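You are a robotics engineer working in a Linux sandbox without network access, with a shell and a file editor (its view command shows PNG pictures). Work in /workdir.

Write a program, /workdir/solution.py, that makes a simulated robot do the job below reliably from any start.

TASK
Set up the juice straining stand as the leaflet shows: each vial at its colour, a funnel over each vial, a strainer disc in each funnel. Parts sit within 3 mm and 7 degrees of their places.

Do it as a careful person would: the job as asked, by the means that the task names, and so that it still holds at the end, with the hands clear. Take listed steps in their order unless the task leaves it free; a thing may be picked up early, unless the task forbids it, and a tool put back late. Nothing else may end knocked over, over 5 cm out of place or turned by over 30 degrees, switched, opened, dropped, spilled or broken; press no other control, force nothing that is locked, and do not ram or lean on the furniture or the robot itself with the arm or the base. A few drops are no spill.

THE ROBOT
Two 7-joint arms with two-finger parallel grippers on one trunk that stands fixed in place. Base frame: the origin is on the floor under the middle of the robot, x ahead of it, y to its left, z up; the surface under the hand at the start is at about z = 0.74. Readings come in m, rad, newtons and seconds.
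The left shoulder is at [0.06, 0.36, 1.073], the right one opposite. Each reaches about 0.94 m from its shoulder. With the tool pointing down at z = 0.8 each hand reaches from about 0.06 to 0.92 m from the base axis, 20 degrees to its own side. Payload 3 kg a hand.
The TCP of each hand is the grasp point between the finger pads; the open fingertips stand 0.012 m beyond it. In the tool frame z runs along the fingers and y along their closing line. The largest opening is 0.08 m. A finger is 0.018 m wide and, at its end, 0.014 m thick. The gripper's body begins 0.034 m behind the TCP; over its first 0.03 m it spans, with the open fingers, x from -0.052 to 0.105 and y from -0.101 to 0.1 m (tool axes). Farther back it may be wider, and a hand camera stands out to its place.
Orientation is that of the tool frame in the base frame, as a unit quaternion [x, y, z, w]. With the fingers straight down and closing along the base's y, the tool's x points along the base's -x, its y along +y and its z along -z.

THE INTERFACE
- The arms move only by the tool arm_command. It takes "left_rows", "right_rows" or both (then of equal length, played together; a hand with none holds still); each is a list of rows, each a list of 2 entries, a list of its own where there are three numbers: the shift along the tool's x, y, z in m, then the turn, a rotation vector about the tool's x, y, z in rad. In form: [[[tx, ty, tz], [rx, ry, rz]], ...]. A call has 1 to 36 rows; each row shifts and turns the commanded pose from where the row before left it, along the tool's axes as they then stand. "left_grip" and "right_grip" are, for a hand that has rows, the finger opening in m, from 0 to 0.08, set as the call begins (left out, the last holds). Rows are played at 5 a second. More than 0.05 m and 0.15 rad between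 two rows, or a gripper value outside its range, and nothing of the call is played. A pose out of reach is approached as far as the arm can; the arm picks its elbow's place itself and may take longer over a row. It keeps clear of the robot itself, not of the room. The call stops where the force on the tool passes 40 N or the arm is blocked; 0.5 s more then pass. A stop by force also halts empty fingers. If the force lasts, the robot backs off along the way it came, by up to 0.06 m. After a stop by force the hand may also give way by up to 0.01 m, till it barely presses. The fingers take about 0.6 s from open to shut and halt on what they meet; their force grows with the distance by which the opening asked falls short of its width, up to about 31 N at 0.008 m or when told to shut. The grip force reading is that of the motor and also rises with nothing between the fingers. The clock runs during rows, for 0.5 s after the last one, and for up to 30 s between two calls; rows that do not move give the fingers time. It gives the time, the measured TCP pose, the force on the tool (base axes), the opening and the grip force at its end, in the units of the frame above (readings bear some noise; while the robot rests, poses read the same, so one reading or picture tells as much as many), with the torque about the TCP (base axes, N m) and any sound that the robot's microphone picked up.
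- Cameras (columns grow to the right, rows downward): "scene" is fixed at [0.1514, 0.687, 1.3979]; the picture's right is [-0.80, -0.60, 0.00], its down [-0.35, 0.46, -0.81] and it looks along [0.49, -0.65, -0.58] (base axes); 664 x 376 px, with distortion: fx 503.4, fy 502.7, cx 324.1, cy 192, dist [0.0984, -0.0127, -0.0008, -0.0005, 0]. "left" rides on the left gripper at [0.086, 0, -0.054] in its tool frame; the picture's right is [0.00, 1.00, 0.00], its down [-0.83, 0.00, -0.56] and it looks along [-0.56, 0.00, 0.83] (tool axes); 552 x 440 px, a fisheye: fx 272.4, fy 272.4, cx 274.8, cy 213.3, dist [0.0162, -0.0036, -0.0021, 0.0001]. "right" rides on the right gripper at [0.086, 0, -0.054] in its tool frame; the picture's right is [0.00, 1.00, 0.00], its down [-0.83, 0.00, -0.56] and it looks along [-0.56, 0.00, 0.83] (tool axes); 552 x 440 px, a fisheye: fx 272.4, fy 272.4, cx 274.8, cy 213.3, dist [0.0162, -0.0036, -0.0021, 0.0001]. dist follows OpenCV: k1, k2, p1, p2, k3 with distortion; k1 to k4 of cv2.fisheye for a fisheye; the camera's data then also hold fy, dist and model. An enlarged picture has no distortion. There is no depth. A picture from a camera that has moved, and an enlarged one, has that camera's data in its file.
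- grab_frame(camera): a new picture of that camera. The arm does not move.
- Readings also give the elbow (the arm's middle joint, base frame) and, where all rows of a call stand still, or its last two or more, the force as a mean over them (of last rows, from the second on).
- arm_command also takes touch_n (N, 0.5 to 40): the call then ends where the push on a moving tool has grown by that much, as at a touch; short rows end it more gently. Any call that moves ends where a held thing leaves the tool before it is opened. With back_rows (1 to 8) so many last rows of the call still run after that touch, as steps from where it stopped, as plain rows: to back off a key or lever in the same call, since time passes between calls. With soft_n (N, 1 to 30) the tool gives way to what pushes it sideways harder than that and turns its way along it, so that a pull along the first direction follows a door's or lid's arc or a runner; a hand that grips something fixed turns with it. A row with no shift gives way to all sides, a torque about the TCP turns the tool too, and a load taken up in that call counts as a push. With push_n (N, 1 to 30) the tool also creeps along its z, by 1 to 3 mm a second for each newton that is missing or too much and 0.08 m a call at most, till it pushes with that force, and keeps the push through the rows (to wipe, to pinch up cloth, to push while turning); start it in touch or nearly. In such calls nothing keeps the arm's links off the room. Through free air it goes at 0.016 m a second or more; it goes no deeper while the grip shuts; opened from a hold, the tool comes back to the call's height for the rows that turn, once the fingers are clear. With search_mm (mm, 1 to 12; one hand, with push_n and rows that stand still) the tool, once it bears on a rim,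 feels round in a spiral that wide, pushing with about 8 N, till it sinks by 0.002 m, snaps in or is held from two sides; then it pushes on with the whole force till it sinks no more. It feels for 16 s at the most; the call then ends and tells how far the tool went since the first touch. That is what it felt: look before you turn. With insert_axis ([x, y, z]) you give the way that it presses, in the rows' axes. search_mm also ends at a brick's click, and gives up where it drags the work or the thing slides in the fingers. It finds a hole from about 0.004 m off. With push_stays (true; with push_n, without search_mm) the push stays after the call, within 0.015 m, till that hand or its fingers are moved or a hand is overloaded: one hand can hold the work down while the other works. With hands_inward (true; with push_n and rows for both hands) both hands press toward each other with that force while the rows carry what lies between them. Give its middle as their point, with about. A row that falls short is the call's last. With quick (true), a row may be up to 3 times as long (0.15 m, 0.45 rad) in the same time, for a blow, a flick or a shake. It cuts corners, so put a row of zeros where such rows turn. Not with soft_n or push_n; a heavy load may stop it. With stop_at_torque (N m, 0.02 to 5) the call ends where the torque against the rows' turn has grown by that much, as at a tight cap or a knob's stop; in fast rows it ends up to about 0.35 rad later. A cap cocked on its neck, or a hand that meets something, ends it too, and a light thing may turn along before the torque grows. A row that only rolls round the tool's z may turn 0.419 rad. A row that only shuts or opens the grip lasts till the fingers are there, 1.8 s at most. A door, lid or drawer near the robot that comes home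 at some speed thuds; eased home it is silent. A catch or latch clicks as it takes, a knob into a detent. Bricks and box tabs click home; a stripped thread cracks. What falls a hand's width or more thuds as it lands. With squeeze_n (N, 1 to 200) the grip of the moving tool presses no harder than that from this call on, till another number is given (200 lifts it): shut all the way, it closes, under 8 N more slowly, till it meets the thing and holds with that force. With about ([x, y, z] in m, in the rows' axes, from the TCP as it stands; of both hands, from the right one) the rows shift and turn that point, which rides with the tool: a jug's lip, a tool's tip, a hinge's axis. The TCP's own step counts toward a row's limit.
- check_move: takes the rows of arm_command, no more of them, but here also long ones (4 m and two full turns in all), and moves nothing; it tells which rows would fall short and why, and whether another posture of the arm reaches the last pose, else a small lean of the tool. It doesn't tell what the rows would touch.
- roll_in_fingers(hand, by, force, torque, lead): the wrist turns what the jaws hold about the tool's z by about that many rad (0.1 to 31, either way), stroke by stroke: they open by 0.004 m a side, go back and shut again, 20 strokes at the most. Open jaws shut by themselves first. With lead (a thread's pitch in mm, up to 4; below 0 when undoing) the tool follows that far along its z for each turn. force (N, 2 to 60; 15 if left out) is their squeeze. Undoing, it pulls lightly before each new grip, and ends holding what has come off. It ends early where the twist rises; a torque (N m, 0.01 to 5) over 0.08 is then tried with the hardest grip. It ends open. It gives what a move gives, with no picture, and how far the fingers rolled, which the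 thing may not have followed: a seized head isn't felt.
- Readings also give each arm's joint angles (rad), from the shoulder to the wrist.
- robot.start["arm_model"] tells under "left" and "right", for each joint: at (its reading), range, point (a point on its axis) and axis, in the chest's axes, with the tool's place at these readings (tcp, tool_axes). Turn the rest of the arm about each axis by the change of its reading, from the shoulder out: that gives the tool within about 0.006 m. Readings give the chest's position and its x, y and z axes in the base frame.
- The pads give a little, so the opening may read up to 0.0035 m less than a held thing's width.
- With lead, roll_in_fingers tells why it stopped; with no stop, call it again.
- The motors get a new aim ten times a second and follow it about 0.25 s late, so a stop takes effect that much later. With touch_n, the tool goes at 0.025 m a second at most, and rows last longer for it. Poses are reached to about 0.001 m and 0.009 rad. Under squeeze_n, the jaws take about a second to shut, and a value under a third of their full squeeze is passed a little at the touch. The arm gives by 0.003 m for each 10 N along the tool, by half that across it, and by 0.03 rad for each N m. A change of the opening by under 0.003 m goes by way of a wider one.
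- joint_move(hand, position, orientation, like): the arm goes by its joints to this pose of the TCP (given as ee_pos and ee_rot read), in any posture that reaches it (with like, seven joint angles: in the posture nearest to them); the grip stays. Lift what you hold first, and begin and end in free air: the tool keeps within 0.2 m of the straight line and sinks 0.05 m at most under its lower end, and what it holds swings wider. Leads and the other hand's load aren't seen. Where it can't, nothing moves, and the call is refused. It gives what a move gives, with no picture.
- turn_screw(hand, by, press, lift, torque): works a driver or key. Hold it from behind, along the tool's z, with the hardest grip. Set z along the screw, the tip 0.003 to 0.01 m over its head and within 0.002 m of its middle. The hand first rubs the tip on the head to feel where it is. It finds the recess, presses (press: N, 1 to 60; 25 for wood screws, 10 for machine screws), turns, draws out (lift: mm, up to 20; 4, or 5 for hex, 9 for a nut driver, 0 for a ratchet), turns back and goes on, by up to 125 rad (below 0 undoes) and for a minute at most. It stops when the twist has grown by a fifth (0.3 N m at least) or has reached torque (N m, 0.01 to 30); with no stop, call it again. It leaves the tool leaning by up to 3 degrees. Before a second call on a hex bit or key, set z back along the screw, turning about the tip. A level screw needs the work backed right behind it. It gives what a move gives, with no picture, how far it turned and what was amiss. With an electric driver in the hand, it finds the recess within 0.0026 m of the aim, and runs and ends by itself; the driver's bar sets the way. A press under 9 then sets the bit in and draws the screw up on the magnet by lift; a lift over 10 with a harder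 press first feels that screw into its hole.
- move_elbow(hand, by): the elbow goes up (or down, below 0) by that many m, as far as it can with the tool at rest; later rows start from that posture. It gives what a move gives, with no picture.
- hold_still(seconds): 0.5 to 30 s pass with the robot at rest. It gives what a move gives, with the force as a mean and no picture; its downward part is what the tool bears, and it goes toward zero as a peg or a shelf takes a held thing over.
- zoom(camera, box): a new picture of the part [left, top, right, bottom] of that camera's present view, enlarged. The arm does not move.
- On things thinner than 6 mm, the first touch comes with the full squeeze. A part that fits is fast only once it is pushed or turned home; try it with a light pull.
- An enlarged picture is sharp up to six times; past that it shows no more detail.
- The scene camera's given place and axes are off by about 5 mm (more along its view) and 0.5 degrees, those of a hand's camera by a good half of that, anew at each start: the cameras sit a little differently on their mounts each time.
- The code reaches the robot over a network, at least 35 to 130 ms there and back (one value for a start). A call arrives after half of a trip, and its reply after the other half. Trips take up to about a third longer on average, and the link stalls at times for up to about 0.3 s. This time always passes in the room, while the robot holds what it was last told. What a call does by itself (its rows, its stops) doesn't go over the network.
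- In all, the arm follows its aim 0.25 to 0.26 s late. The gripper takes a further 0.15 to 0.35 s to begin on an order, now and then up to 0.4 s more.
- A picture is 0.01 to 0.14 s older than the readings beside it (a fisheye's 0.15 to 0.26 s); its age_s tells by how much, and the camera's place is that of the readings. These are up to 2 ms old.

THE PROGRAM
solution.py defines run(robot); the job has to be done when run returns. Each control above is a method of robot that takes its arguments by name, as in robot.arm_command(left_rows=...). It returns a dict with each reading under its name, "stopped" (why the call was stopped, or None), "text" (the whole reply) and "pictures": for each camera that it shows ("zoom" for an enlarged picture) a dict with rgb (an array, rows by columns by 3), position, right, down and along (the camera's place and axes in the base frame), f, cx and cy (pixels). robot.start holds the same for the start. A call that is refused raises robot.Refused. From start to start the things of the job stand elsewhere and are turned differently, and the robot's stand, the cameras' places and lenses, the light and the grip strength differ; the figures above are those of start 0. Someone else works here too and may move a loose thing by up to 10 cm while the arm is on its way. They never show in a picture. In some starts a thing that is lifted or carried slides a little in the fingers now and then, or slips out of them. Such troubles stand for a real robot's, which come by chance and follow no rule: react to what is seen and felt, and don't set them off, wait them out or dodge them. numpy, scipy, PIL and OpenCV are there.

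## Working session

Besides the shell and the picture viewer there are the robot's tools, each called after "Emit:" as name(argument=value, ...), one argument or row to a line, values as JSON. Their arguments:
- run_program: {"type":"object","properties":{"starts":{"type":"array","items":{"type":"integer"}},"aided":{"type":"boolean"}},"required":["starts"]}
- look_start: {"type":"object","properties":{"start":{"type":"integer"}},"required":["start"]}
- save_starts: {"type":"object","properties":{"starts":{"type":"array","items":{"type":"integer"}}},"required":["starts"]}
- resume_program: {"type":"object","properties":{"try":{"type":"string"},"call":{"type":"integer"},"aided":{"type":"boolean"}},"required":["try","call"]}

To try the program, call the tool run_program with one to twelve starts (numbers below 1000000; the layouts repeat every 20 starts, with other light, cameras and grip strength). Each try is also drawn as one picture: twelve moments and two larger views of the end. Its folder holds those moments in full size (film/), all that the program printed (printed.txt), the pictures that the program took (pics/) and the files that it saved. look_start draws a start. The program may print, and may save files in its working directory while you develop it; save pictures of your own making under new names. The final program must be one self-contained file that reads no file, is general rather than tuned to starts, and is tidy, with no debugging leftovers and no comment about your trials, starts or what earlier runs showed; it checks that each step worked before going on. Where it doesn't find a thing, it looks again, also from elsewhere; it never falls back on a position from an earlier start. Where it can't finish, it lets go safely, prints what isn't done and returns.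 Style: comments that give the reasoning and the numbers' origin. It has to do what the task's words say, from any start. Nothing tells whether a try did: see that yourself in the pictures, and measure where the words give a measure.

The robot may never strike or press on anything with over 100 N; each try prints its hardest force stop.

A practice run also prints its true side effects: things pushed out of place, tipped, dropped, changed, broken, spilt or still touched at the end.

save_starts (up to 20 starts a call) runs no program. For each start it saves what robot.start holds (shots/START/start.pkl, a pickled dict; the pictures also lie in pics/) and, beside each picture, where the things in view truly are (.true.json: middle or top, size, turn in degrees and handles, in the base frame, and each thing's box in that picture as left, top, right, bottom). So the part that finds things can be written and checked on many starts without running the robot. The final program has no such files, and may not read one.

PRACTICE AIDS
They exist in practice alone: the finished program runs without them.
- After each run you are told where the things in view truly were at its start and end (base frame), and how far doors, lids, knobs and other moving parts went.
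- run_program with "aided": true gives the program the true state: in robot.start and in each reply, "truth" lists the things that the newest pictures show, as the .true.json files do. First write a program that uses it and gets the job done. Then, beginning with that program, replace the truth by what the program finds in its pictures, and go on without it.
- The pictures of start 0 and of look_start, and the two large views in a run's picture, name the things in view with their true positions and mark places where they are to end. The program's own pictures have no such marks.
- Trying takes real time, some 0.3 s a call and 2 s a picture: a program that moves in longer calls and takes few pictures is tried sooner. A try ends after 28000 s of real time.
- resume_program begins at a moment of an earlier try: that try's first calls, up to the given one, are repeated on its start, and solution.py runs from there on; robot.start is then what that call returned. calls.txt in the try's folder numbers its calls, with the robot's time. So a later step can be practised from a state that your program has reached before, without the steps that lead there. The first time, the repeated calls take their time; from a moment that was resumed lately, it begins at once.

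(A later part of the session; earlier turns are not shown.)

```bash
cd /workdir; cat src/b_vision.py
```

```text
# ---------------------------------------------------------------------------------------------
# Pictures

# The hand camera's nominal pose in the tool frame, from the robot's description.
CAMERA = pose(turn([0, -0.5974, 0]) @ turn(np.pi / 2 * UP), (0.0862, 0, -0.0545))


class Mount:
    """How a hand camera truly sits, as a small shift and turn of the pose that is reported."""

    def __init__(self):
        self.error = np.eye(4)
        self.known = False


class View:
    """One fisheye picture from a hand camera."""

    def __init__(self, picture, mount, opening):
        self.mount, self.rgb = mount, picture['rgb'].astype(np.float32)
        self.focus, self.bend = picture['f'], picture['dist']
        self.centre = np.array([picture['cx'], picture['cy']]) - 0.5  # given from a pixel's corner
        axes = np.column_stack([picture[name] for name in ('right', 'down', 'along')])
        self.reported = pose(Rotation.from_matrix(axes).as_matrix(), picture['position'])
        self.tool = self.reported @ np.linalg.inv(CAMERA)
        self.hand = Thing(hand_solid(opening, whole=False), self.tool)
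        self.smooth = cv2.GaussianBlur(self.rgb, (0, 0), 0.8)
        # Outside the lens's circle the picture is black; its border is no edge of a thing.
        black = cv2.morphologyEx((self.rgb.max(2) < 4).astype(np.uint8), cv2.MORPH_OPEN,
                                 np.ones((7, 7)))
        self.usable = cv2.erode(1 - black, np.ones((11, 11)), borderValue=0) > 0
        self.fine, self.coarse = self.edge_field(1.0), self.edge_field(2.0)

    @property
    def camera(self):
        return self.reported @ self.mount.error

    @property
    def eye(self):
        return self.camera[:3, 3]

    def edge_field(self, blur):
        """Per pixel a complex number: size = edge strength (0 to 1), angle = twice its normal's.

        Logarithms make it independent of the light. The strength is taken against the
        picture's median, which is its grain, or against 1 % contrast a pixel if that is more.
        """
        image = cv2.GaussianBlur(np.log(self.rgb + 12), (0, 0), blur)
        dy, dx = np.gradient(image, axis=(0, 1))
        field = ((dx + 1j * dy) ** 2).sum(2)
        size = np.abs(field)
        floor = max(9 * np.median(size[self.usable]), 3 * 0.01 ** 2)
        return (field / (size + floor)).astype(np.complex64)

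    def project(self, points):
        local = into(self.camera, points)
        off_axis = np.hypot(local[..., 0], local[..., 1]) + 1e-12
        angle = np.arctan2(off_axis, local[..., 2])
        square, (k1, k2, k3, k4) = np.minimum(angle ** 2, 2), self.bend
        radius = angle * (1 + square * (k1 + square * (k2 + square * (k3 + square * k4))))
        return self.centre + local[..., :2] * (self.focus * radius / off_axis)[..., None]

    def trace(self, points, tangents):
        """Pixels of outline points, and the outline's unit normals there as complex numbers."""
        pixels = self.project(points)
        along = unit(self.project(points + 1e-4 * tangents) - pixels)
        return pixels, 1j * (along[..., 0] + 1j * along[..., 1])

    def at(self, image, pixels):
        """The image's values at the nearest pixels; those outside get the border's."""
        index = np.rint(pixels).astype(int)
        return image[np.clip(index[..., 1], 0, image.shape[0] - 1),
                     np.clip(index[..., 0], 0, image.shape[1] - 1)]

    def sees(self, points, others=(), grow=0.001):
        seen = self.at(self.usable, self.project(points))
        for other in [self.hand, *others]:
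            seen &= ~other.hides(points, self.eye, grow)
        return seen

    def free_mask(self, things):
        """The pixels that show neither the hand nor one of these things (every 4th is tested)."""
        rows, columns = self.usable.shape
        offset = (np.mgrid[2:rows:4, 2:columns:4][::-1].T - self.centre) / self.focus
        radius = np.linalg.norm(offset, axis=-1, keepdims=True)
        angle = radius / (1 + self.bend[0] * radius ** 2)
        rays = np.concatenate([np.sin(angle) * unit(offset), np.cos(angle)], -1)
        far = apply(self.camera, 1.5 * rays.reshape(-1, 3))
        free = self.sees(far, things, 0.002).reshape(rays.shape[:2]).T.astype(np.uint8)
        return cv2.resize(free, (columns, rows), interpolation=cv2.INTER_NEAREST) > 0

    def edges(self, pixels, normals, reach):
        """Signed distance from each pixel to the best edge along its normal, and its quality."""
        steps = np.arange(-reach - 1, reach + 1.1, 0.5)
        spots = (pixels[:, 0] + 1j * pixels[:, 1])[:, None] + steps * normals[:, None]
        profile = sum(cv2.remap(self.smooth, (spots + side).real.astype(np.float32),
                                (spots + side).imag.astype(np.float32), cv2.INTER_CUBIC)
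                      for side in (-1j * normals[:, None], 0, 1j * normals[:, None]))
        slope = np.linalg.norm(profile[:, 2:] - profile[:, :-2], axis=2)
        before, here, after = slope[:, :-2], slope[:, 1:-1], slope[:, 2:]
        steps, spots = steps[2:-2], spots[:, 2:-2]
        field = self.at(self.fine, np.stack([spots.real, spots.imag], -1))
        quality = np.maximum((field * np.conj(normals[:, None]) ** 2).real, 0)
        quality *= (here >= before) & (here > after)
        best = (quality * np.exp(-(steps / reach) ** 2)).argmax(1)
        pick = np.arange(len(pixels)), best
        a, b, c = before[pick], here[pick], after[pick]
        between = 0.25 * (a - c) / np.minimum(a - 2 * b + c, -1e-6)  # the parabola's vertex
        return steps[best] + np.clip(between, -0.25, 0.25), quality[pick]

    def in_front(self, thing, others):
        """Those of the others that are near the line of sight to the thing."""
        def ball(one):
            offset = apply(one.at, one.shape.ball) - self.eye
            ratio = one.shape.ball_radius / np.linalg.norm(offset)
            return unit(offset), np.arcsin(ratio) if ratio < 1 else np.pi

        direction, spread = ball(thing)
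        return [other for other, (way, angle) in zip(others, map(ball, others))
                if other is not thing and way @ direction > np.cos(min(spread + angle, np.pi))]

    def visible_outline(self, thing, others):
        points, tangents = thing.outline(self.eye)
        seen = self.sees(points, self.in_front(thing, others), 0.0)
        return points[seen], tangents[seen], seen.mean()


# ---------------------------------------------------------------------------------------------
# Fitting outlines to edges

def freedom(shift, angle, axes=np.eye(3)):
    """How far a thing may plausibly be from its guess, along and about axes (as information)."""
    both = np.kron(np.eye(2), axes)
    return both @ np.diag(1 / np.r_[shift, angle] ** 2) @ both.T


STANDING = freedom((0.02, 0.02, 2e-5), (1e-4, 1e-4, 0.2))  # upright on a known level
SETTLED = freedom((0.003, 0.003, 2e-5), (1e-4, 1e-4, 0.02))  # the same, but seen before
LOOSE = freedom((0.02, 0.02, 0.004), (0.3, 0.3, 0.3))
MOUNT_PLAY = freedom((0.002,) * 3, (0.005,) * 3)  # as the robot's description gives it


def fit(things, freedoms, views, others=(), reaches=(4, 3, 2, 2), mount=None):
    """Moves the things, and the camera on its mount if one is given, till outlines meet edges.

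    Gauss-Newton on the distances in pixels, once for each reach of the search for edges.
    """
    size = 6 * len(things) + 6
    prior = np.zeros((size, size))
    for i, block in enumerate([*freedoms, MOUNT_PLAY]):
        prior[6 * i:6 * i + 6, 6 * i:6 * i + 6] = block
    moved = np.zeros(size)
    for reach in reaches:
        slopes, misses, weights = [np.zeros((0, size))], [np.zeros(0)], [np.zeros(0)]
        for view in views:
            for i, thing in enumerate(things):
                points, tangents, _ = view.visible_outline(thing, others)
                if len(points) < 4:
                    continue
                pixels, normals = view.trace(points, tangents)
                miss, quality = view.edges(pixels, normals, reach)
                moves = (view.project(points[:, None] + 1e-5 * np.eye(3)) - pixels[:, None]) / 1e-5
                gain = moves[..., 0] * normals.real[:, None] + moves[..., 1] * normals.imag[:, None]
                slope = np.zeros((len(points), size))
                slope[:, 6 * i:6 * i + 6] = np.c_[gain, np.cross(points - thing.middle, gain)]
                if view.mount is mount:
                    axes = view.camera[:3, :3]
                    slope[:, -6:] = -np.c_[gain @ axes, np.cross(points - view.eye, gain) @ axes]
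                slopes.append(slope)
                misses.append(miss)
                weights.append(quality ** 2)
        slope, miss, weight = np.vstack(slopes), np.concatenate(misses), np.concatenate(weights)
        step = np.zeros(size)
        for spread in (reach / 2, reach / 3, reach / 4, reach / 4):  # wrong edges fade out
            weighted = slope.T * (weight / (1 + ((miss - slope @ step) / spread) ** 2))
            step = np.linalg.solve(weighted @ slope + prior, weighted @ miss - prior @ moved)
        moved += step
        for thing, change in zip(things, step.reshape(-1, 6)):
            rotation = turn(change[3:]) @ thing.at[:3, :3]
            thing.at = pose(rotation, thing.middle + change[:3] - rotation @ thing.shape.middle)
        if mount:
            mount.error = mount.error @ pose(turn(step[-3:]), step[-6:-3])


def match(thing, views, others=()):
    """How well the outline lies on edges (0 to 1), and the largest share of it that one view sees."""
    total, count, share = 0.0, 1e-9, 0.0
    for view in views:
        points, tangents, seen = view.visible_outline(thing, others)
        if len(points) < 4:
            continue
        miss, quality = view.edges(*view.trace(points, tangents), 2)
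        weight = min(1, 0.3 / np.linalg.norm(thing.middle - view.eye)) ** 2  # small is vague
        total += weight * (quality * np.exp(-(miss / 1.3) ** 4)).sum()
        count += weight * len(points)
        share = max(share, seen)
    return total / count, share


def best_views(thing, views, others=(), count=5):
    """The views that show most of the thing, and from nearest."""
    worth = [view.visible_outline(thing, others)[2] / np.linalg.norm(thing.middle - view.eye)
             for view in views]
    return [views[i] for i in np.argsort(worth)[::-1][:count] if worth[i] > 0]


def tint(points, views, others):
    """The middling colour at these points as a complex number: angle = hue, size = saturation."""
    colours = np.vstack([view.at(view.smooth, view.project(points[view.sees(points, others, 0.0)]))
                         for view in views])
    if not len(colours):
        return 0j
    shares = colours / (colours.sum(1, keepdims=True) + 1)
    tints = shares @ np.exp(2j * np.pi / 3 * np.arange(3))
    return complex(np.median(tints.real), np.median(tints.imag))


# ---------------------------------------------------------------------------------------------
# Searching

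def plane_grid(low, high, z, step):
    x, y = np.meshgrid(np.arange(low[0], high[0], step), np.arange(low[1], high[1], step),
                       indexing='ij')
    return np.stack([x, y, np.full_like(x, z)], -1)


def find_plate(shape, z, views, low, high, yaws, known):
    """The level plate at height z that fits best within the box, by correlating edge fields."""
    step, half = 0.0025, 76  # the template spans +-0.19 m, the base's half diagonal
    grid = plane_grid(np.array(low) - half * step, np.array(high) + half * step, z, step)
    field, cover = 0, 0.3  # starting above 0 plays down what is seen only from far off
    for view in views:
        pixels = view.project(grid)
        seen = view.at(view.free_mask(known), pixels)
        weight = seen * np.minimum(1, 0.35 / np.linalg.norm(grid - view.eye, axis=-1)) ** 2
        edge = view.at(view.coarse, pixels)
        normal = np.sqrt(edge)
        # A gradient in the picture becomes one in the plane by the chain rule.
        along_x, along_y = (slope[..., 0] * normal.real + slope[..., 1] * normal.imag
                            for slope in np.gradient(pixels, axis=(0, 1)))
        field = field + weight * np.abs(edge) * np.exp(2j * np.arctan2(along_y, along_x))
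        cover = cover + weight
    field = cv2.GaussianBlur(np.dstack([field.real / cover, field.imag / cover])
                             .astype(np.float32), (0, 0), 0.8)
    peaks = []
    for yaw in np.radians(yaws):
        rotation = turn(yaw * UP)
        cells = np.rint(shape.face[:, :3] @ rotation.T / step).astype(int) + half
        angle = 2 * (np.arctan2(shape.face[:, 4], shape.face[:, 3]) + yaw + np.pi / 2)
        template = np.zeros((2 * half + 1, 2 * half + 1, 2), np.float32)
        template[cells[:, 0], cells[:, 1]] = np.c_[np.cos(angle), np.sin(angle)]
        _, score, _, (j, i) = cv2.minMaxLoc(cv2.matchTemplate(field, template, cv2.TM_CCORR))
        peaks.append((score, pose(rotation, grid[i + half, j + half])))
    peaks.sort(key=lambda peak: -peak[0])
    return best_fitted([Thing(shape, at) for _, at in peaks[:4]], STANDING, views, known)[0]


def find_leaflet(views, low, high, known):
    """Tries the leaflet's outline all over the box, turned by up to 28 degrees from the robot."""
    places = plane_grid(low, high, TABLE + 0.003, 0.01).reshape(-1, 3)
    chosen = best_views(Thing(LEAFLET, pose(LEAFLET_LEAN, places.mean(0))), views, known)
    fields = [view.coarse * view.free_mask(known) for view in chosen]
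    rows, peaks = LEAFLET.face[::3], []
    for yaw in np.radians(np.arange(-28, 29, 4)):
        rotation = turn(yaw * UP) @ LEAFLET_LEAN
        points, score = places[:, None] + rows[:, :3] @ rotation.T, 0
        for view, field in zip(chosen, fields):
            pixels, normals = view.trace(points, rows[:, 3:] @ rotation.T)
            score = score + (view.at(field, pixels) * np.conj(normals) ** 2).real.sum(1)
        peaks += [(score[i], pose(rotation, places[i])) for i in np.argsort(-score)[:3]]
    peaks.sort(key=lambda peak: -peak[0])
    return best_fitted([Thing(LEAFLET, at) for _, at in peaks[:6]], STANDING, views, known)[0]


def best_fitted(guesses, play, views, known):
    """Refines each guess. Returns them with their matches, best first."""
    scored = []
    for guess in guesses:
        chosen = best_views(guess, views, known)
        fit([guess], [play], chosen[:3], known, (6, 5, 4, 3))
        score = match(guess, chosen, known)[0]
        if score > 0.3:
            fit([guess], [play], chosen, known, (3, 2, 2))
            score = match(guess, chosen, known)[0]
        scored.append((guess, score))
    return sorted(scored, key=lambda pair: -pair[1])


def resting_poses(shape, leans, level):
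    """Poses above the origin in which the part touches the level, every 15 degrees of heading."""
    poses = []
    for lean in np.radians(leans):
        for heading in np.radians(np.arange(0, 360, 15) if 0 < lean < np.pi else [0]):
            rotation = turn(heading * UP) @ turn([0, lean, 0])
            lowest = ((shape.cloud - shape.middle) @ rotation.T)[:, 2].min()
            poses.append(pose(rotation, (level - lowest) * UP - rotation @ shape.middle))
    return poses


class Search:
    """Looks for round parts in a box of the table, wherever the views show unexplained edges."""

    TILE = 0.03  # within a tile an outline looks the same, so it is only shifted in the picture

    def __init__(self, views, low, high, level, known):
        self.views = views
        self.masks = [view.free_mask(known) for view in views]
        self.fields = [view.coarse * mask for view, mask in zip(views, self.masks)]
        tiles = plane_grid(low, high, level + 0.015, self.TILE).reshape(-1, 3)
        self.cells = plane_grid([-self.TILE / 2] * 2, [self.TILE / 2] * 2, 0, 0.0025).reshape(-1, 3)
        seen, busy, weights = [], [], []
        for view, mask, field in zip(views, self.masks, self.fields):
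            pixels = view.project(tiles[:, None] + 1.5 * self.cells)
            edges = view.at(field, pixels)
            seen.append(view.at(mask, pixels).mean(1))
            # Edges that all run one way, like the table's, cancel in the second term.
            busy.append(np.abs(edges).mean(1) - 0.7 * np.abs(edges.mean(1)))
            weights.append(np.minimum(1, 0.3 / np.linalg.norm(tiles - view.eye, axis=1)) ** 2)
        ranked = []
        for tile, share, edgy, weight in zip(tiles, *map(np.transpose, (seen, busy, weights))):
            best = [i for i in np.argsort(-weight * share)[:4] if share[i] > 0.2]
            interest = edgy[best].sum() / (share[best].sum() + 0.5)
            if interest > 0.08:  # bare table stays under this
                ranked.append((interest, tile * [1, 1, 0], [(i, weight[i]) for i in best]))
        self.tiles = [entry[1:] for entry in sorted(ranked, key=lambda entry: -entry[0])]

    def guesses(self, shape, rests, tiles, count):
        """The best-scoring poses of the shape in these tiles, leaving out near twins."""
        peaks = []
        for (tile, chosen), rest in product(tiles, rests):
            thing = Thing(shape, shifted(rest, tile))
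            total, cover = 0, 30.0  # so that a few outline points cannot score well alone
            for i, weight in chosen:
                view = self.views[i]
                points, tangents = thing.outline(view.eye)
                pixels, normals = view.trace(points[::2], tangents[::2])
                shifts = view.project(thing.middle + self.cells) - view.project(thing.middle)
                spots = pixels + shifts[:, None]
                total += weight * (view.at(self.fields[i], spots) @ np.conj(normals) ** 2).real
                cover += weight * view.at(self.masks[i], spots).sum(1)
            score = total / cover
            thing.at = shifted(thing.at, self.cells[score.argmax()])
            peaks.append((score.max(), thing))
        kept = []
        for score, thing in sorted(peaks, key=lambda peak: -peak[0]):
            if score < 0.15 or len(kept) == count:
                break
            if not any(np.linalg.norm(thing.middle - other.middle) < 0.007
                       and thing.axis @ other.axis > 0.92 for other in kept):
                kept.append(thing)
        return kept
```

```bash
cd /workdir; cat src/c_motion.py src/d_bench.py
```

```text
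# ---------------------------------------------------------------------------------------------
# Arms

class Trouble(Exception):
    """A step did not go as planned. The job takes stock and tries again."""


STILL = [[0.0, 0.0, 0.0], [0.0, 0.0, 0.0]]
OPEN = 0.08


def glide(start, end, step=0.025, long_way=False):
    """Poses a row apart on the straight line to end, with the closing line kept level.

    The turn is a swing about the vertical, either way round, and a tilt in the tool's frame.
    """
    swing = np.angle(complex(*end[:2, 1]) / complex(*start[:2, 1]))
    if long_way:
        swing -= np.copysign(2 * np.pi, swing)
    tilt = Rotation.from_matrix(start[:3, :3].T @ turn(-swing * UP) @ end[:3, :3]).as_rotvec()
    shift = end[:3, 3] - start[:3, 3]
    count = int(max(np.linalg.norm(shift) / step, (abs(swing) + np.linalg.norm(tilt)) / 0.14)) + 1
    return [pose(turn(share * swing * UP) @ start[:3, :3] @ turn(share * tilt),
                 start[:3, 3] + share * shift) for share in np.arange(1, count + 1) / count]


def rows_along(start, path):
    steps = [np.linalg.inv(a) @ b for a, b in zip([start, *path], path)]
    return [[step[:3, 3].tolist(), Rotation.from_matrix(step[:3, :3]).as_rotvec().tolist()]
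            for step in steps]


class Arm:
    """One arm with its hand and camera. Every move is counted from the pose that it last read."""

    LIMB_RADIUS = 0.075

    def __init__(self, robot, name):
        self.robot, self.name = robot, name
        self.side = 1 if name == 'left' else -1
        model, chest = robot.start['arm_model'][name], np.array(robot.start['chest position'])
        self.home, self.limits = np.array(model['at']), np.array(model['range']).T
        self.axes, self.points = unit(np.array(model['axis'])), model['point'] + chest
        self.home_tool = pose(np.transpose(model['tool_axes']), model['tcp'] + chest)
        self.mount = Mount()
        self.read(robot.start)

    def rest(self, wall):
        """A pose high up and to its own side, so that the other arm can pass under it."""
        return pose(DOWNWARD, (0.50, max(0.42 * self.side, wall + 0.16), 1.20))

    def read(self, reply):
        self.tool = pose(Rotation.from_quat(reply[f'{self.name}_ee_rot']).as_matrix(),
                         reply[f'{self.name}_ee_pos'])
        self.joints = np.array(reply[f'{self.name}_joint angles'])
        self.width = reply[f'{self.name}_gripper_width']

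    def is_at(self, target, shift, angle):
        return distance(self.tool, target) < shift and angle_between(self.tool, target) < angle

    def chain(self, joints):
        """The tool's pose, and each joint's point and axis, at these joint angles."""
        frame, points, axes = np.eye(4), [], []
        rotations = turn(self.axes * (joints - self.home)[:, None])
        for rotation, point, axis in zip(rotations, self.points, self.axes):
            frame = frame @ pose(rotation, point - rotation @ point)
            points.append(apply(frame, point))
            axes.append(frame[:3, :3] @ axis)
        return frame @ self.home_tool, np.array(points), np.array(axes)

    def foresee(self, joints, path):
        """The joint angles at the path's end and the middles of the limbs along it, or None.

        Like the robot, it moves the joints as little as it can. It keeps 0.06 rad off the stops.
        """
        limbs = []
        for target in path:
            for _ in range(8):
                tool, points, axes = self.chain(joints)
                twist = Rotation.from_matrix(target[:3, :3] @ tool[:3, :3].T).as_rotvec()
                error = np.r_[target[:3, 3] - tool[:3, 3], 0.2 * twist]
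                if np.linalg.norm(error) < 5e-4:
                    break
                gain = np.vstack([np.cross(axes, tool[:3, 3] - points).T, 0.2 * axes.T])
                joints = joints + gain.T @ np.linalg.solve(gain @ gain.T + 1e-4 * np.eye(6), error)
            else:
                return None
            if np.any(joints < self.limits[0] + 0.06) or np.any(joints > self.limits[1] - 0.06):
                return None
            limbs += [*np.linspace(points[3], points[4], 5), apply(tool, -0.21 * UP)]
        return joints, np.array(limbs)

    def stretch(self, tool):
        """About how far the wrist would be from the shoulder. It is 0.207 m behind the TCP and
        0.088 m to the side, which it turns to the shoulder."""
        x, y, z = into(tool, self.points[0])
        return np.hypot(np.hypot(x, y) - 0.088, z + 0.207)

    def can_follow(self, path):
        """Asks the robot, which also knows its own body, about at most 36 poses of the path."""
        chosen = np.unique(np.linspace(0, len(path) - 1, 36).round().astype(int))
        rows = rows_along(self.tool, [path[i] for i in chosen])
        try:
            reply = self.robot.check_move(**{f'{self.name}_rows': rows})
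        except self.robot.Refused:
            return False
        return 'short' not in reply['text']

    def command(self, rows, grip=None, **options):
        """Plays the rows and returns the reply of the last call, which may be a stopped one."""
        if grip is not None:
            options[f'{self.name}_grip'] = float(grip)
        for first in range(0, len(rows), 36):
            reply = self.robot.arm_command(**{f'{self.name}_rows': rows[first:first + 36]},
                                           **options)
            self.read(reply)
            if reply['stopped']:
                break
        return reply

    def follow(self, path, grip=None):
        """Goes along the path through free air. Two still rows let the lagging arm catch up."""
        reply = self.command(rows_along(self.tool, path) + [STILL] * 2, grip)
        if reply['stopped'] or not self.is_at(path[-1], 0.012, 0.06):
            raise Trouble(f"the {self.name} hand did not arrive: {reply['stopped']}")

    def settle(self, target):
        """Friction leaves the tool about 1 mm off; a few more nudges bring it within 0.3 mm."""
        for _ in range(3):
            if self.is_at(target, 0.0003, 0.01):
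                break
            self.follow(glide(self.tool, target))

    def feel(self, target, step, force):
        """Goes toward the target in rows of this length till the push grows by so many newtons."""
        return self.command(rows_along(self.tool, glide(self.tool, target, step)) + [STILL],
                            touch_n=force)

    def grip(self, opening):
        self.command([STILL], opening)

    def better_posture(self):
        """The usual joint angles for this pose if the elbow has wandered 5 cm from them, or None."""
        for long_way in (False, True):
            foreseen = self.foresee(self.home, glide(self.home_tool, self.tool, 0.05, long_way))
            if foreseen and abs(foreseen[0][6] - self.joints[6]) < 2:  # wound the same way
                elbow, usual = (self.chain(joints)[1][3] for joints in (self.joints, foreseen[0]))
                return foreseen[0] if np.linalg.norm(elbow - usual) > 0.05 else None
        return None

    def take_posture(self, joints):
        orientation = Rotation.from_matrix(self.tool[:3, :3]).as_quat()
        self.read(self.robot.joint_move(hand=self.name, position=self.tool[:3, 3].tolist(),
                                        orientation=orientation.tolist(), like=joints.tolist()))

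    def look(self):
        picture = self.robot.grab_frame(camera=self.name)['pictures'][self.name]
        return View(picture, self.mount, self.width)


# ---------------------------------------------------------------------------------------------
# What is where

STEPS = (VIAL, PILLAR, BAR, FUNNEL, DISC)  # the leaflet's order
NEEDED = {BAR: 1, VIAL: 5, DISC: 5, FUNNEL: 5, PILLAR: 2}  # searched for in this order
FOUND = 0.46  # an outline on its own thing matches by 0.55 to 0.9, on another by under 0.4
THERE = 0.36  # enough where the thing is expected, and in a single view


class Seat:
    """A place for a part: its frame, in that of the thing that bears it.

    depth: how far above this place the part first meets what bears it, if it is off centre.
    """

    def __init__(self, shape, bearer, position, depth, hue=None):
        self.shape, self.bearer, self.depth, self.hue = shape, bearer, depth, hue
        self.local = pose(position=position)

    @property
    def at(self):
        return self.bearer.at @ self.local

    def holds(self, part):
        """Within 3 mm and 5 degrees. A part in a hole cannot be that far off; one on its rim is."""
        return (part.shape is self.shape and part.lean < np.radians(5)
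                and distance(part.at, self.at) < 0.003)


class Bench:
    """The things on the table as last seen."""

    def __init__(self):
        self.base = self.rack = self.leaflet = None
        self.parts = []
        self.label_hues = []

    @property
    def things(self):
        return [thing for thing in (self.base, self.rack, self.leaflet) if thing] + self.parts

    @property
    def area(self):
        """The box of table top round the base in which loose parts can stand."""
        return self.base.middle[:2] + (-0.21, -0.58), self.base.middle[:2] + (0.36, 0.62)

    @property
    def wall(self):
        """The y of the wall to the right. It stands some 0.05 m beyond the end of the table."""
        return self.area[0][1] - 0.055

    def of(self, shape):
        return [part for part in self.parts if part.shape is shape]

    def lacking(self):
        return [shape for shape, count in NEEDED.items() if len(self.of(shape)) < count]

    def seats(self, shape):
        """The leaflet's places for this shape, from left to right, as far as their bearers stand."""
        if shape is VIAL:
            return [Seat(VIAL, self.base, (0, y, -HOLE_DEPTH), HOLE_DEPTH, hue)
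                    for y, hue in zip(VIAL_HOLES, self.label_hues)]
        if shape is PILLAR:
            return [Seat(PILLAR, self.base, (0, y, -HOLE_DEPTH), HOLE_DEPTH) for y in PILLAR_HOLES]
        if shape is BAR:
            top = SHOULDER - HOLE_DEPTH + BAR.thickness
            return [Seat(BAR, self.base, (0, 0, top), PILLAR.height - SHOULDER)]
        if shape is FUNNEL:
            seats = [Seat(FUNNEL, bar, (0, y, -CUP), CUP)
                     for bar in self.placed(BAR) for y in VIAL_HOLES]
        else:
            seats = [Seat(DISC, funnel, CUP_FLOOR * UP, FUNNEL.height - CUP_FLOOR)
                     for funnel in self.placed(FUNNEL)]
        return sorted(seats, key=lambda seat: -seat.at[1, 3])

    def rack_seats(self):
        return [Seat(FUNNEL, self.rack, hole - CUP * UP, CUP) for hole in RACK_HOLES if self.rack]

    def spare_seats(self, part):
        """The nearest free places where the part can wait upright, out of the stand's way."""
        if part.shape is FUNNEL:  # on the table it would stand on its thin stem
            return self.free(self.rack_seats())
        level = -BASE.thickness + (BAR.thickness if part.shape is BAR else 0)
        # 0.14 m beside the row of holes, the hand's body (0.101 m) clears what stands in them.
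        spots = product((-0.14, 0.14), np.arange(-0.16, 0.17, 0.02) if part.shape is BAR
                        else np.arange(-0.45, 0.46, 0.03))
        seats = [Seat(part.shape, self.base, (x, y, level), 0) for x, y in spots]
        others = [thing for thing in self.things if thing is not part]
        seats = [seat for seat in seats if min(
            other.distance(apply(seat.at, part.shape.cloud)).min() for other in others) > 0.01]
        seats.sort(key=lambda seat: distance(seat.at, part.at))
        return [seat for side in (-1, 1)
                for seat in [seat for seat in seats if seat.local[0, 3] * side > 0][:4]]

    def as_built_up_to(self, part):
        """A copy that holds the part, and in their places all parts of the earlier steps."""
        bench = copy(self)
        bench.parts = [part]
        for shape in STEPS[:STEPS.index(part.shape)]:
            for seat in bench.seats(shape):
                bench.parts.append(Thing(shape, seat.at))
                bench.parts[-1].bearer = seat.bearer
        return bench

    def suits(self, part, seat):
        """A vial belongs at the label that is nearest to it in hue; other parts are all alike."""
        if seat.hue is None:
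            return True
        return seat.hue == max(self.label_hues, key=lambda hue: np.cos(hue - part.hue))

    def placed(self, shape):
        return [part for part in self.of(shape) if part.bearer]

    def loose(self, shape):
        return [part for part in self.of(shape) if not part.bearer]

    def free(self, seats):
        return [seat for seat in seats
                if all(distance(part.at, seat.at) > 0.012 for part in self.of(seat.shape))]

    def note_seat(self, part):
        """Records whether the part is in a place of the leaflet that is right for it."""
        part.bearer = next((seat.bearer for seat in self.seats(part.shape)
                            if seat.holds(part) and self.suits(part, seat)), None)

    def shift(self, thing, at):
        """Records a new pose for the thing; what it bears goes with it."""
        change = at @ np.linalg.inv(thing.at)
        thing.at = at
        for part in self.parts:
            if part.bearer is thing:
                self.shift(part, change @ part.at)

    def forget(self, part):
        for other in [other for other in self.parts if other.bearer is part]:
            self.forget(other)
        if part in self.parts:
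            self.parts.remove(part)

    def refit(self, thing, views, held=()):
        """Measures the thing anew. Returns whether it is there, or None if the views cannot tell."""
        others = [other for other in self.things if other is not thing] + list(held)
        trial = Thing(thing.shape, thing.at)
        views = best_views(trial, views, others)
        fit([trial], [SETTLED if thing.lean < 0.05 else LOOSE], views, others, (7, 5, 3, 2, 2))
        score, share = match(trial, views, others)
        DBG('refit', thing, trial, score, share, views)
        if share < 0.15:
            return None
        if score > THERE:
            self.shift(thing, trial.at)
            return True
        return False if share > 0.4 else None

    def review(self, views, reach):
        """Checks the loose parts within reach of a camera. Forgets and returns those that are gone."""
        gone = []
        for part in self.parts:
            near = [view for view in views if np.linalg.norm(part.middle - view.eye) < reach
                    and view.visible_outline(part, self.things)[2] > 0.6]
            if near and not part.bearer and self.refit(part, near) is False:
                gone.append(part)
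        for part in gone:
            self.forget(part)
        return gone

    def read_labels(self, views):
        chosen = best_views(self.base, views)
        patch = plane_grid((LABEL_X - 0.006, -0.015), (LABEL_X + 0.007, 0.016), 0, 0.003)
        self.label_hues = [
            np.angle(tint(apply(self.base.at, patch.reshape(-1, 3) + (0, y, 0)), chosen, []))
            for y in VIAL_HOLES]

    def admit(self, scored, views):
        """Takes in the guesses that match well, are still lacking and are no known part."""
        for part, score in scored:
            apart = all(np.linalg.norm(part.middle - other.middle) > 0.018 for other in self.parts)
            if score > FOUND and apart and part.shape in self.lacking():
                if part.shape is VIAL:
                    flank = apply(part.at, np.linspace(0.016, 0.05, 12)[:, None] * UP)
                    part.hue = np.angle(tint(flank, best_views(part, views, self.things),
                                             self.things))
                part.score = score
                self.parts.append(part)
                self.note_seat(part)

    def find_parts(self, views, low, high):
        """Searches the box for the lacking parts: in their seats, standing, and then lying."""
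        for shape in self.lacking():
            seats = self.free(self.seats(shape) + (self.rack_seats() if shape is FUNNEL else []))
            self.admit(best_fitted([Thing(shape, seat.at) for seat in seats], STANDING, views,
                                   self.things), views)
            if shape not in self.lacking():
                continue
            if shape is BAR:
                self.admit([find_plate(BAR, TABLE + BAR.thickness, views, low, high,
                                       np.arange(-90, 90, 2), self.things)], views)
                continue
            search = Search(views, low, high, TABLE, self.things)
            guesses = search.guesses(shape, resting_poses(shape, [0], TABLE), search.tiles[:200],
                                     NEEDED[shape] - len(self.of(shape)) + 8)
            self.admit(best_fitted(guesses, STANDING, views, self.things), views)
        for shape in set(self.lacking()) - {BAR}:
            search = Search(views, low, high, TABLE, self.things)
            rests = resting_poses(shape, shape.leans, TABLE)
            for first in (0, 8, 16):  # there are many ways to lie, so the busiest tiles go first
                if shape in self.lacking():
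                    guesses = search.guesses(shape, rests, search.tiles[first:first + 8], 36)
                    scored = best_fitted(guesses, LOOSE, views, self.things)
                    self.dbg = scored
                    self.admit(scored, views)

    def find_fixtures(self, views):
        low, high = self.area
        rack, score = find_plate(RACK, TABLE + RACK_TOP, views, low, high, np.arange(-40, 41, 4),
                                 [self.base])
        self.rack = rack if score > 0.35 else None  # funnels hide some of its holes
        middle = self.base.middle[:2]
        leaflet, score = find_leaflet(views, middle + (0.08, -0.3), middle + (0.34, 0.3), self.things)
        self.leaflet = leaflet if score > FOUND else None
```

```bash
cd /workdir; cat src/e_plan.py; cat src/dev_on.py
```

```text
# ---------------------------------------------------------------------------------------------
# Planning

FINGER_GAP = 0.006  # between each open finger and the part: twice the arm's and the camera's error
TIGHT, ROOMY = 0.003, 0.012  # the least distance to other things at a grip, and on the way
LYING = np.radians(12)  # a part that leans less is straightened by the closing pads
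SLANTS = (0, 10, -10, 20, -20, 30, -30, 45, -45, 60, -60, 75, -75, 90, -90)


class Room:
    """Tells how far a hand, an arm or a carried part stays from all the rest."""

    def __init__(self, bench, things):
        self.bench, self.things = bench, things
        self.plates = [thing for thing in things if isinstance(thing.shape, Plate)]
        self.cloud = np.vstack([thing.cloud for thing in things])
        self.wall = bench.wall

    def gap(self, solid, at, floor=TABLE + 0.001):
        """The distance to the nearest thing, or ROOMY if that is more; 0 if under the floor."""
        corners = apply(at, solid.corners)
        if corners[:, 2].min() < floor:
            return 0.0
        low, high = corners.min(0) - ROOMY, corners.max(0) + ROOMY
        near = self.cloud[((self.cloud > low) & (self.cloud < high)).all(1)]
        gap = min(ROOMY, corners[:, 1].min() - self.wall - 0.008)
        if len(near):
            gap = min(gap, solid.distance(into(at, near)).min(),
                      *(plate.distance(corners).min() for plate in self.plates))
        return gap

    def cost(self, hand, tool):
        """Small for a roomy pose with the fingers straight down; endless if it is too tight."""
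        gap = self.gap(hand, tool)
        tilt = np.degrees(np.arccos(np.clip(-tool[2, 2], -1, 1)))
        return 3 * ((ROOMY - gap) / (ROOMY - TIGHT)) ** 2 + (tilt / 45) ** 2 if gap > TIGHT else np.inf

    def admits(self, arm, joints, path):
        """The joint angles at the end of the path if the arm can follow it freely, else None."""
        foreseen = arm.foresee(joints, path)
        if foreseen:
            joints, limbs = foreseen
            gap = min(limbs[:, 1].min() - self.wall, limbs[:, 2].min() - TABLE,
                      *(thing.distance(limbs).min() for thing in self.things))
            if gap > arm.LIMB_RADIUS:
                return joints
        return None

    def route(self, arm, joints, start, end, hand, load=None, floor=TABLE + ROOMY):
        """A path that rises, crosses as low as is roomy and sinks, with the joints at its end.

        load: a carried part's shape and its pose in the tool frame.
        """
        solids = [(hand, np.eye(4))] + ([load] if load else [])
        for long_way in (False, True):
            for rise in (0, 0.015, 0.03, 0.045, 0.06, 0.08, 0.11, 0.15, 0.2):
                height = max(start[2, 3], end[2, 3]) + rise
                a, b = (shifted(tool, (height - tool[2, 3]) * UP) for tool in (start, end))
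                across = [a] + glide(a, b, long_way=long_way)
                if all(self.gap(solid, tool @ local, floor) >= ROOMY
                       for tool in across for solid, local in solids):
                    # A repeated pose is a still row, which keeps the arm from cutting the corner.
                    up, down = glide(start, a), [b] + glide(b, end)
                    path = up + across + down
                    if all(self.gap(hand, tool) > TIGHT for tool in up + down):
                        arrived = self.admits(arm, joints, path)
                        if arrived is not None:
                            return path, arrived
                    break
        return None


def spins(shape, at):
    """The poses in which the shape looks the same as at this one."""
    step = 15 if isinstance(shape, Round) else 180
    return [at @ pose(turn(angle * UP)) for angle in np.radians(np.arange(0, 360, step))]


def swing_between(a, b):
    """The angle between the closing lines of a tool pose and of one or many others."""
    return abs(np.angle((b[..., 0, 1] + 1j * b[..., 1, 1]) / complex(*a[:2, 1])))


class Hold:
    """A way to hold a part: the tool's pose in the part's frame, and the part's width there."""

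    def __init__(self, part, local, width):
        self.part, self.local, self.width = part, local, width
        self.opening = min(OPEN, width + 2 * FINGER_GAP)

    def deliveries(self, room, seat):
        """The tool poses with the part in this seat that are not too tight, with their costs."""
        hand = hand_solid(self.opening)
        tools = [at @ self.local for at in spins(self.part.shape, seat.at)]
        return [(cost, tool) for tool in tools if np.isfinite(cost := room.cost(hand, tool))]

    def carry(self, room, arm, joints, start, seat, deliveries):
        """The path from start to a pose above the seat, by the best delivery that works, or None."""
        hand, load = hand_solid(self.width), (self.part.shape, np.linalg.inv(self.local))
        ranked = sorted((cost + 0.2 * swing_between(start, tool) + strain(arm, tool), i)
                        for i, (cost, tool) in enumerate(deliveries))
        for cost, i in ranked[:8]:
            place = deliveries[i][1]
            hover = shifted(place, (seat.depth + ROOMY + 0.004) * UP)
            routed = np.isfinite(cost) and room.route(arm, joints, start, hover, hand, load)
            if routed and room.admits(arm, routed[1], glide(hover, place)) is not None:
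                return routed[0]
        return None


def strain(arm, tool):
    """A cost for working with the arm nearly straight (0.72 m) or nearly folded (0.21 m)."""
    stretch = arm.stretch(tool)
    if not 0.225 < stretch < 0.716:
        return np.inf
    return (max(0, stretch - 0.64, 0.29 - stretch) / 0.05) ** 2


def holds_of(part):
    """Yields a least cost, a hold and the tool poses that take the part with it."""
    shape, lying = part.shape, part.lean > LYING
    frames = spins(shape, part.at)
    if lying and isinstance(shape, Round):  # only a level closing line gets a finger to each side
        heading = np.arctan2(part.axis[1], part.axis[0])
        level = turn(heading * UP) @ turn([0, part.lean, 0])
        frames = [pose(level @ turn(angle * UP), part.at[:3, 3]) for angle in (0, np.pi)]
    for (rank, (spot, width)), slant in product(enumerate(shape.grips), SLANTS):
        rotation = tool_turn(0 if isinstance(shape, Round) else 90, slant)
        local = pose(rotation, spot - PAD_MIDDLE * rotation[:, 2])
        tips = np.array([(x, y, 0.012) for x in (-0.009, 0.009) for y in (-0.04, 0.04)])
        for group in [[frame] for frame in frames] if len(frames) == 2 else [frames]:
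            # Near the table the pads go as far above their place as keeps the fingertips off it.
            lift = max(0, TABLE + 0.0015 - apply(group[0] @ local, tips)[:, 2].min())
            picks = [shifted(frame @ local, lift * UP) for frame in group]
            if lift < 0.0085:
                hold = Hold(part, np.linalg.inv(group[0]) @ picks[0], width)
                yield 0.25 * rank + lift / 0.004, (slant / 45) ** 2, hold, picks


class Plan:
    """How one arm takes one part to one seat."""

    LOOK = 0.05  # above the pick, the camera has the part and its neighbours in clear view

    def __init__(self, arm, hold, pick, seat, deliveries):
        self.arm, self.hold, self.pick, self.seat = arm, hold, pick, seat
        self.deliveries = deliveries
        self.approach = self.path = self.draw = self.gap = None

    def works(self, room):
        """Works out the paths and tells whether they are all free."""
        arm, part, hand = self.arm, self.hold.part, hand_solid(self.hold.opening)
        above = shifted(self.pick, self.LOOK * UP)
        down = glide(above, self.pick, 0.01)
        self.gap = min(room.gap(hand, tool) for tool in down)
        if self.gap <= TIGHT:
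            return False
        whole = Room(room.bench, room.things + [part])
        routed = whole.route(arm, arm.joints, arm.tool, above, hand)
        self.draw = self.way_out(room)
        if not routed or self.draw is None:
            return False
        drawn = shifted(self.pick, self.draw)
        down += glide(self.pick, drawn)
        joints = room.admits(arm, routed[1], down)
        carry = joints is not None and self.hold.carry(room, arm, joints, drawn, self.seat,
                                                       self.deliveries)
        if carry:
            self.approach, self.path = routed[0], routed[0] + down + carry
        return bool(carry)

    def way_out(self, room):
        """How a lying part has to be drawn out from under or between things before it can rise."""
        part, hand = self.hold.part, hand_solid(self.hold.width)
        if part.lean < LYING:
            return np.zeros(3)
        near = [thing for thing in room.things if thing.distance(part.cloud).min() < 0.06]

        def gaps(offsets):
            points = np.vstack([part.cloud + offset for offset in offsets])
            return np.array([thing.distance(points).min() for thing in near])

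        allowed = np.minimum(gaps([0]), 0.001) - 0.0005  # it may touch what it leans on already
        for length, veer, rise in product((0, 0.006, 0.012, 0.024, 0.036), (0, 45, -45, 90, -90),
                                          (0.002, 0.008)):
            draw = length * turn(np.radians(veer) * UP) @ unit(part.axis * [1, 1, 0]) + rise * UP
            if (np.all(gaps(np.linspace(0, 1, 7)[:, None] * draw) > allowed)
                    and np.all(gaps(draw + np.arange(0, 0.05, 0.004)[:, None] * UP) > 0.002)
                    and room.gap(hand, shifted(self.pick, draw)) > TIGHT):
                return draw
        return None


def plans(bench, arms, tasks, tries=120):
    """Yields workable plans for any of the tasks, which are pairs of part and seat, best first."""
    rooms = {part: Room(bench, [thing for thing in bench.things if thing is not part])
             for part, _ in tasks}
    holds = sorted(((cost + least, cost, hold, picks, seat) for part, seat in tasks
                    for cost, least, hold, picks in holds_of(part)), key=lambda entry: entry[0])
    waiting, known = [], {}
    for i, (_, cost, hold, picks, seat) in enumerate(holds):
        room, hand = rooms[hold.part], hand_solid(hold.opening)
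        picks = [(extra, pick) for pick in picks if np.isfinite(extra := room.cost(hand, pick))]
        key = seat, hold.local.round(4).tobytes()
        if picks and key not in known:
            known[key] = hold.deliveries(room, seat)
        if picks and known[key]:
            tools = np.array([tool for _, tool in known[key]])
            for arm in arms:
                there = np.array([extra + strain(arm, tool) for extra, tool in known[key]])
                for extra, pick in picks:
                    travel = 0.1 * swing_between(pick, arm.tool) + 0.8 * distance(arm.tool, pick)
                    total = (cost + extra + strain(arm, pick) + travel
                             + min(there + 0.2 * swing_between(pick, tools)))
                    if np.isfinite(total):
                        waiting.append((total, Plan(arm, hold, pick, seat, known[key])))
        # A plan is tried once no hold that is still to come can give a better one.
        bound = holds[i + 1][0] if i + 1 < len(holds) else np.inf
        waiting.sort(key=lambda entry: -entry[0])
        while waiting and waiting[-1][0] <= bound and tries:
            plan_cost, plan = waiting.pop()
            plan.cost = plan_cost
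            tries -= 1
            if plan.works(rooms[plan.hold.part]):
                plan.tries = tries
                yield plan
        if not tries:
            return


import pickle as _pk, time as _time
np.set_printoptions(precision=4, suppress=True, linewidth=220)
_LOG = []; _T = [0]; _PIC = [0]; _run = run; _read = Arm.read; _init = View.__init__
def _r(self, reply): _read(self, reply); _T[0] = reply['time_s']; self.reply = reply
Arm.read = _r
def _i(self, picture, mount, opening):
    _init(self, picture, mount, opening); self.n = len(_LOG)
    _LOG.append(dict(pic={k: v for k, v in picture.items()}, opening=opening, mount=mount, t=_T[0], things=[(t.shape.name, t.at.copy(), t.hue, t.bearer is not None) for t in _JOB[0].bench.things] if _JOB else [], held=[(_JOB[0].hold.part.shape.name, _JOB[0].hold.local.copy())] if _JOB and _JOB[0].hold else []))
View.__init__ = _i
_JOB = []; _jinit = Job.__init__
def _j(self, robot): _jinit(self, robot); _JOB.append(self)
Job.__init__ = _j
def _yt(T): return f'{np.degrees(np.arctan2(-T[0,1],T[1,1])):.0f}/{np.degrees(np.arctan2(T[2,0],-T[2,2])):.0f}'
def _mm(v): return '(' + ' '.join(f'{x*1e3:.1f}' for x in v) + ')'
def _save():
    _pk.dump([dict(e, mount=e['mount'].error) for e in _LOG], open('log.pkl', 'wb'))
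def DBG(kind, *a):
    p = lambda *x: print(f'{_T[0]:6.1f}', kind, *x, flush=True)
    if kind == 'refit':
        thing, trial, score, share, views = a
        p(thing.shape.name, thing.middle.round(3), _mm(trial.middle - thing.middle), f'sc {score:.2f} sh {share:.2f}', [v.n for v in views], 'placed' if thing.bearer else '', f'd {min([np.linalg.norm(v.eye-thing.middle) for v in views],default=0):.2f}')
    elif kind in ('survey', 'stock'):
        job, views = a; b = job.bench
        p('views', [v.n for v in views], 'base', b.base.middle, 'lack', [s.name for s in b.lacking()], 'rack', b.rack is not None, 'leaflet', b.leaflet is not None)
        for t in b.parts: print('      ', t.shape.name, t.middle, f'lean {np.degrees(t.lean):.0f} sc {getattr(t,"score",0):.2f}', 'placed' if t.bearer else '')
        _save()
    elif kind in ('plan', 'refused'):
        plan = a[-1]; part = plan.hold.part
        p(part.shape.name, part.middle.round(3), f'lean {np.degrees(part.lean):.0f}', plan.arm.name, f'cost {plan.cost:.1f} gap {plan.gap*1e3:.0f} {_yt(plan.pick)}>{_yt(plan.path[-1])} to', plan.seat.at[:3, 3].round(3), 'draw', _mm(plan.draw), 'q', plan.arm.joints.round(2))
    elif kind in ('at pick', 'above', 'felt', 'searched'):
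        arm, target = a[:2]
        p(_mm(arm.tool[:3, 3] - target[:3, 3]), f'{angle_between(arm.tool,target)*1e3:.0f} mrad F', arm.reply[arm.name + '_wrist_force'], 'w', arm.width, (a[2]['stopped'] or '')[:230 if kind == 'searched' else 40] if len(a) > 2 else '')
    elif kind == 'held':
        job, view, best, score, tried = a
        d = np.linalg.inv(view.tool) @ best.at @ job.hold.local
        p(best.shape.name, f'view {view.n} sc {score:.2f} of {len(tried)} slip', _mm(d[:3, 3]), np.degrees(Rotation.from_matrix(d[:3, :3]).as_rotvec()).round(1), 'w', job.arm.width)
    elif kind == 'placed':
        job, part, seat, view = a
        p(part.shape.name, _mm(part.at[:3, 3] - seat.at[:3, 3]), f'view {view.n}', 'base', job.bench.base.middle)
    elif kind == 'trouble':
        p(a[1]); _save(); _TR.append(1)
        if len(_TR) > 7: raise SystemExit
    elif kind == 'end':
        p(); _save()
_TR = []
```

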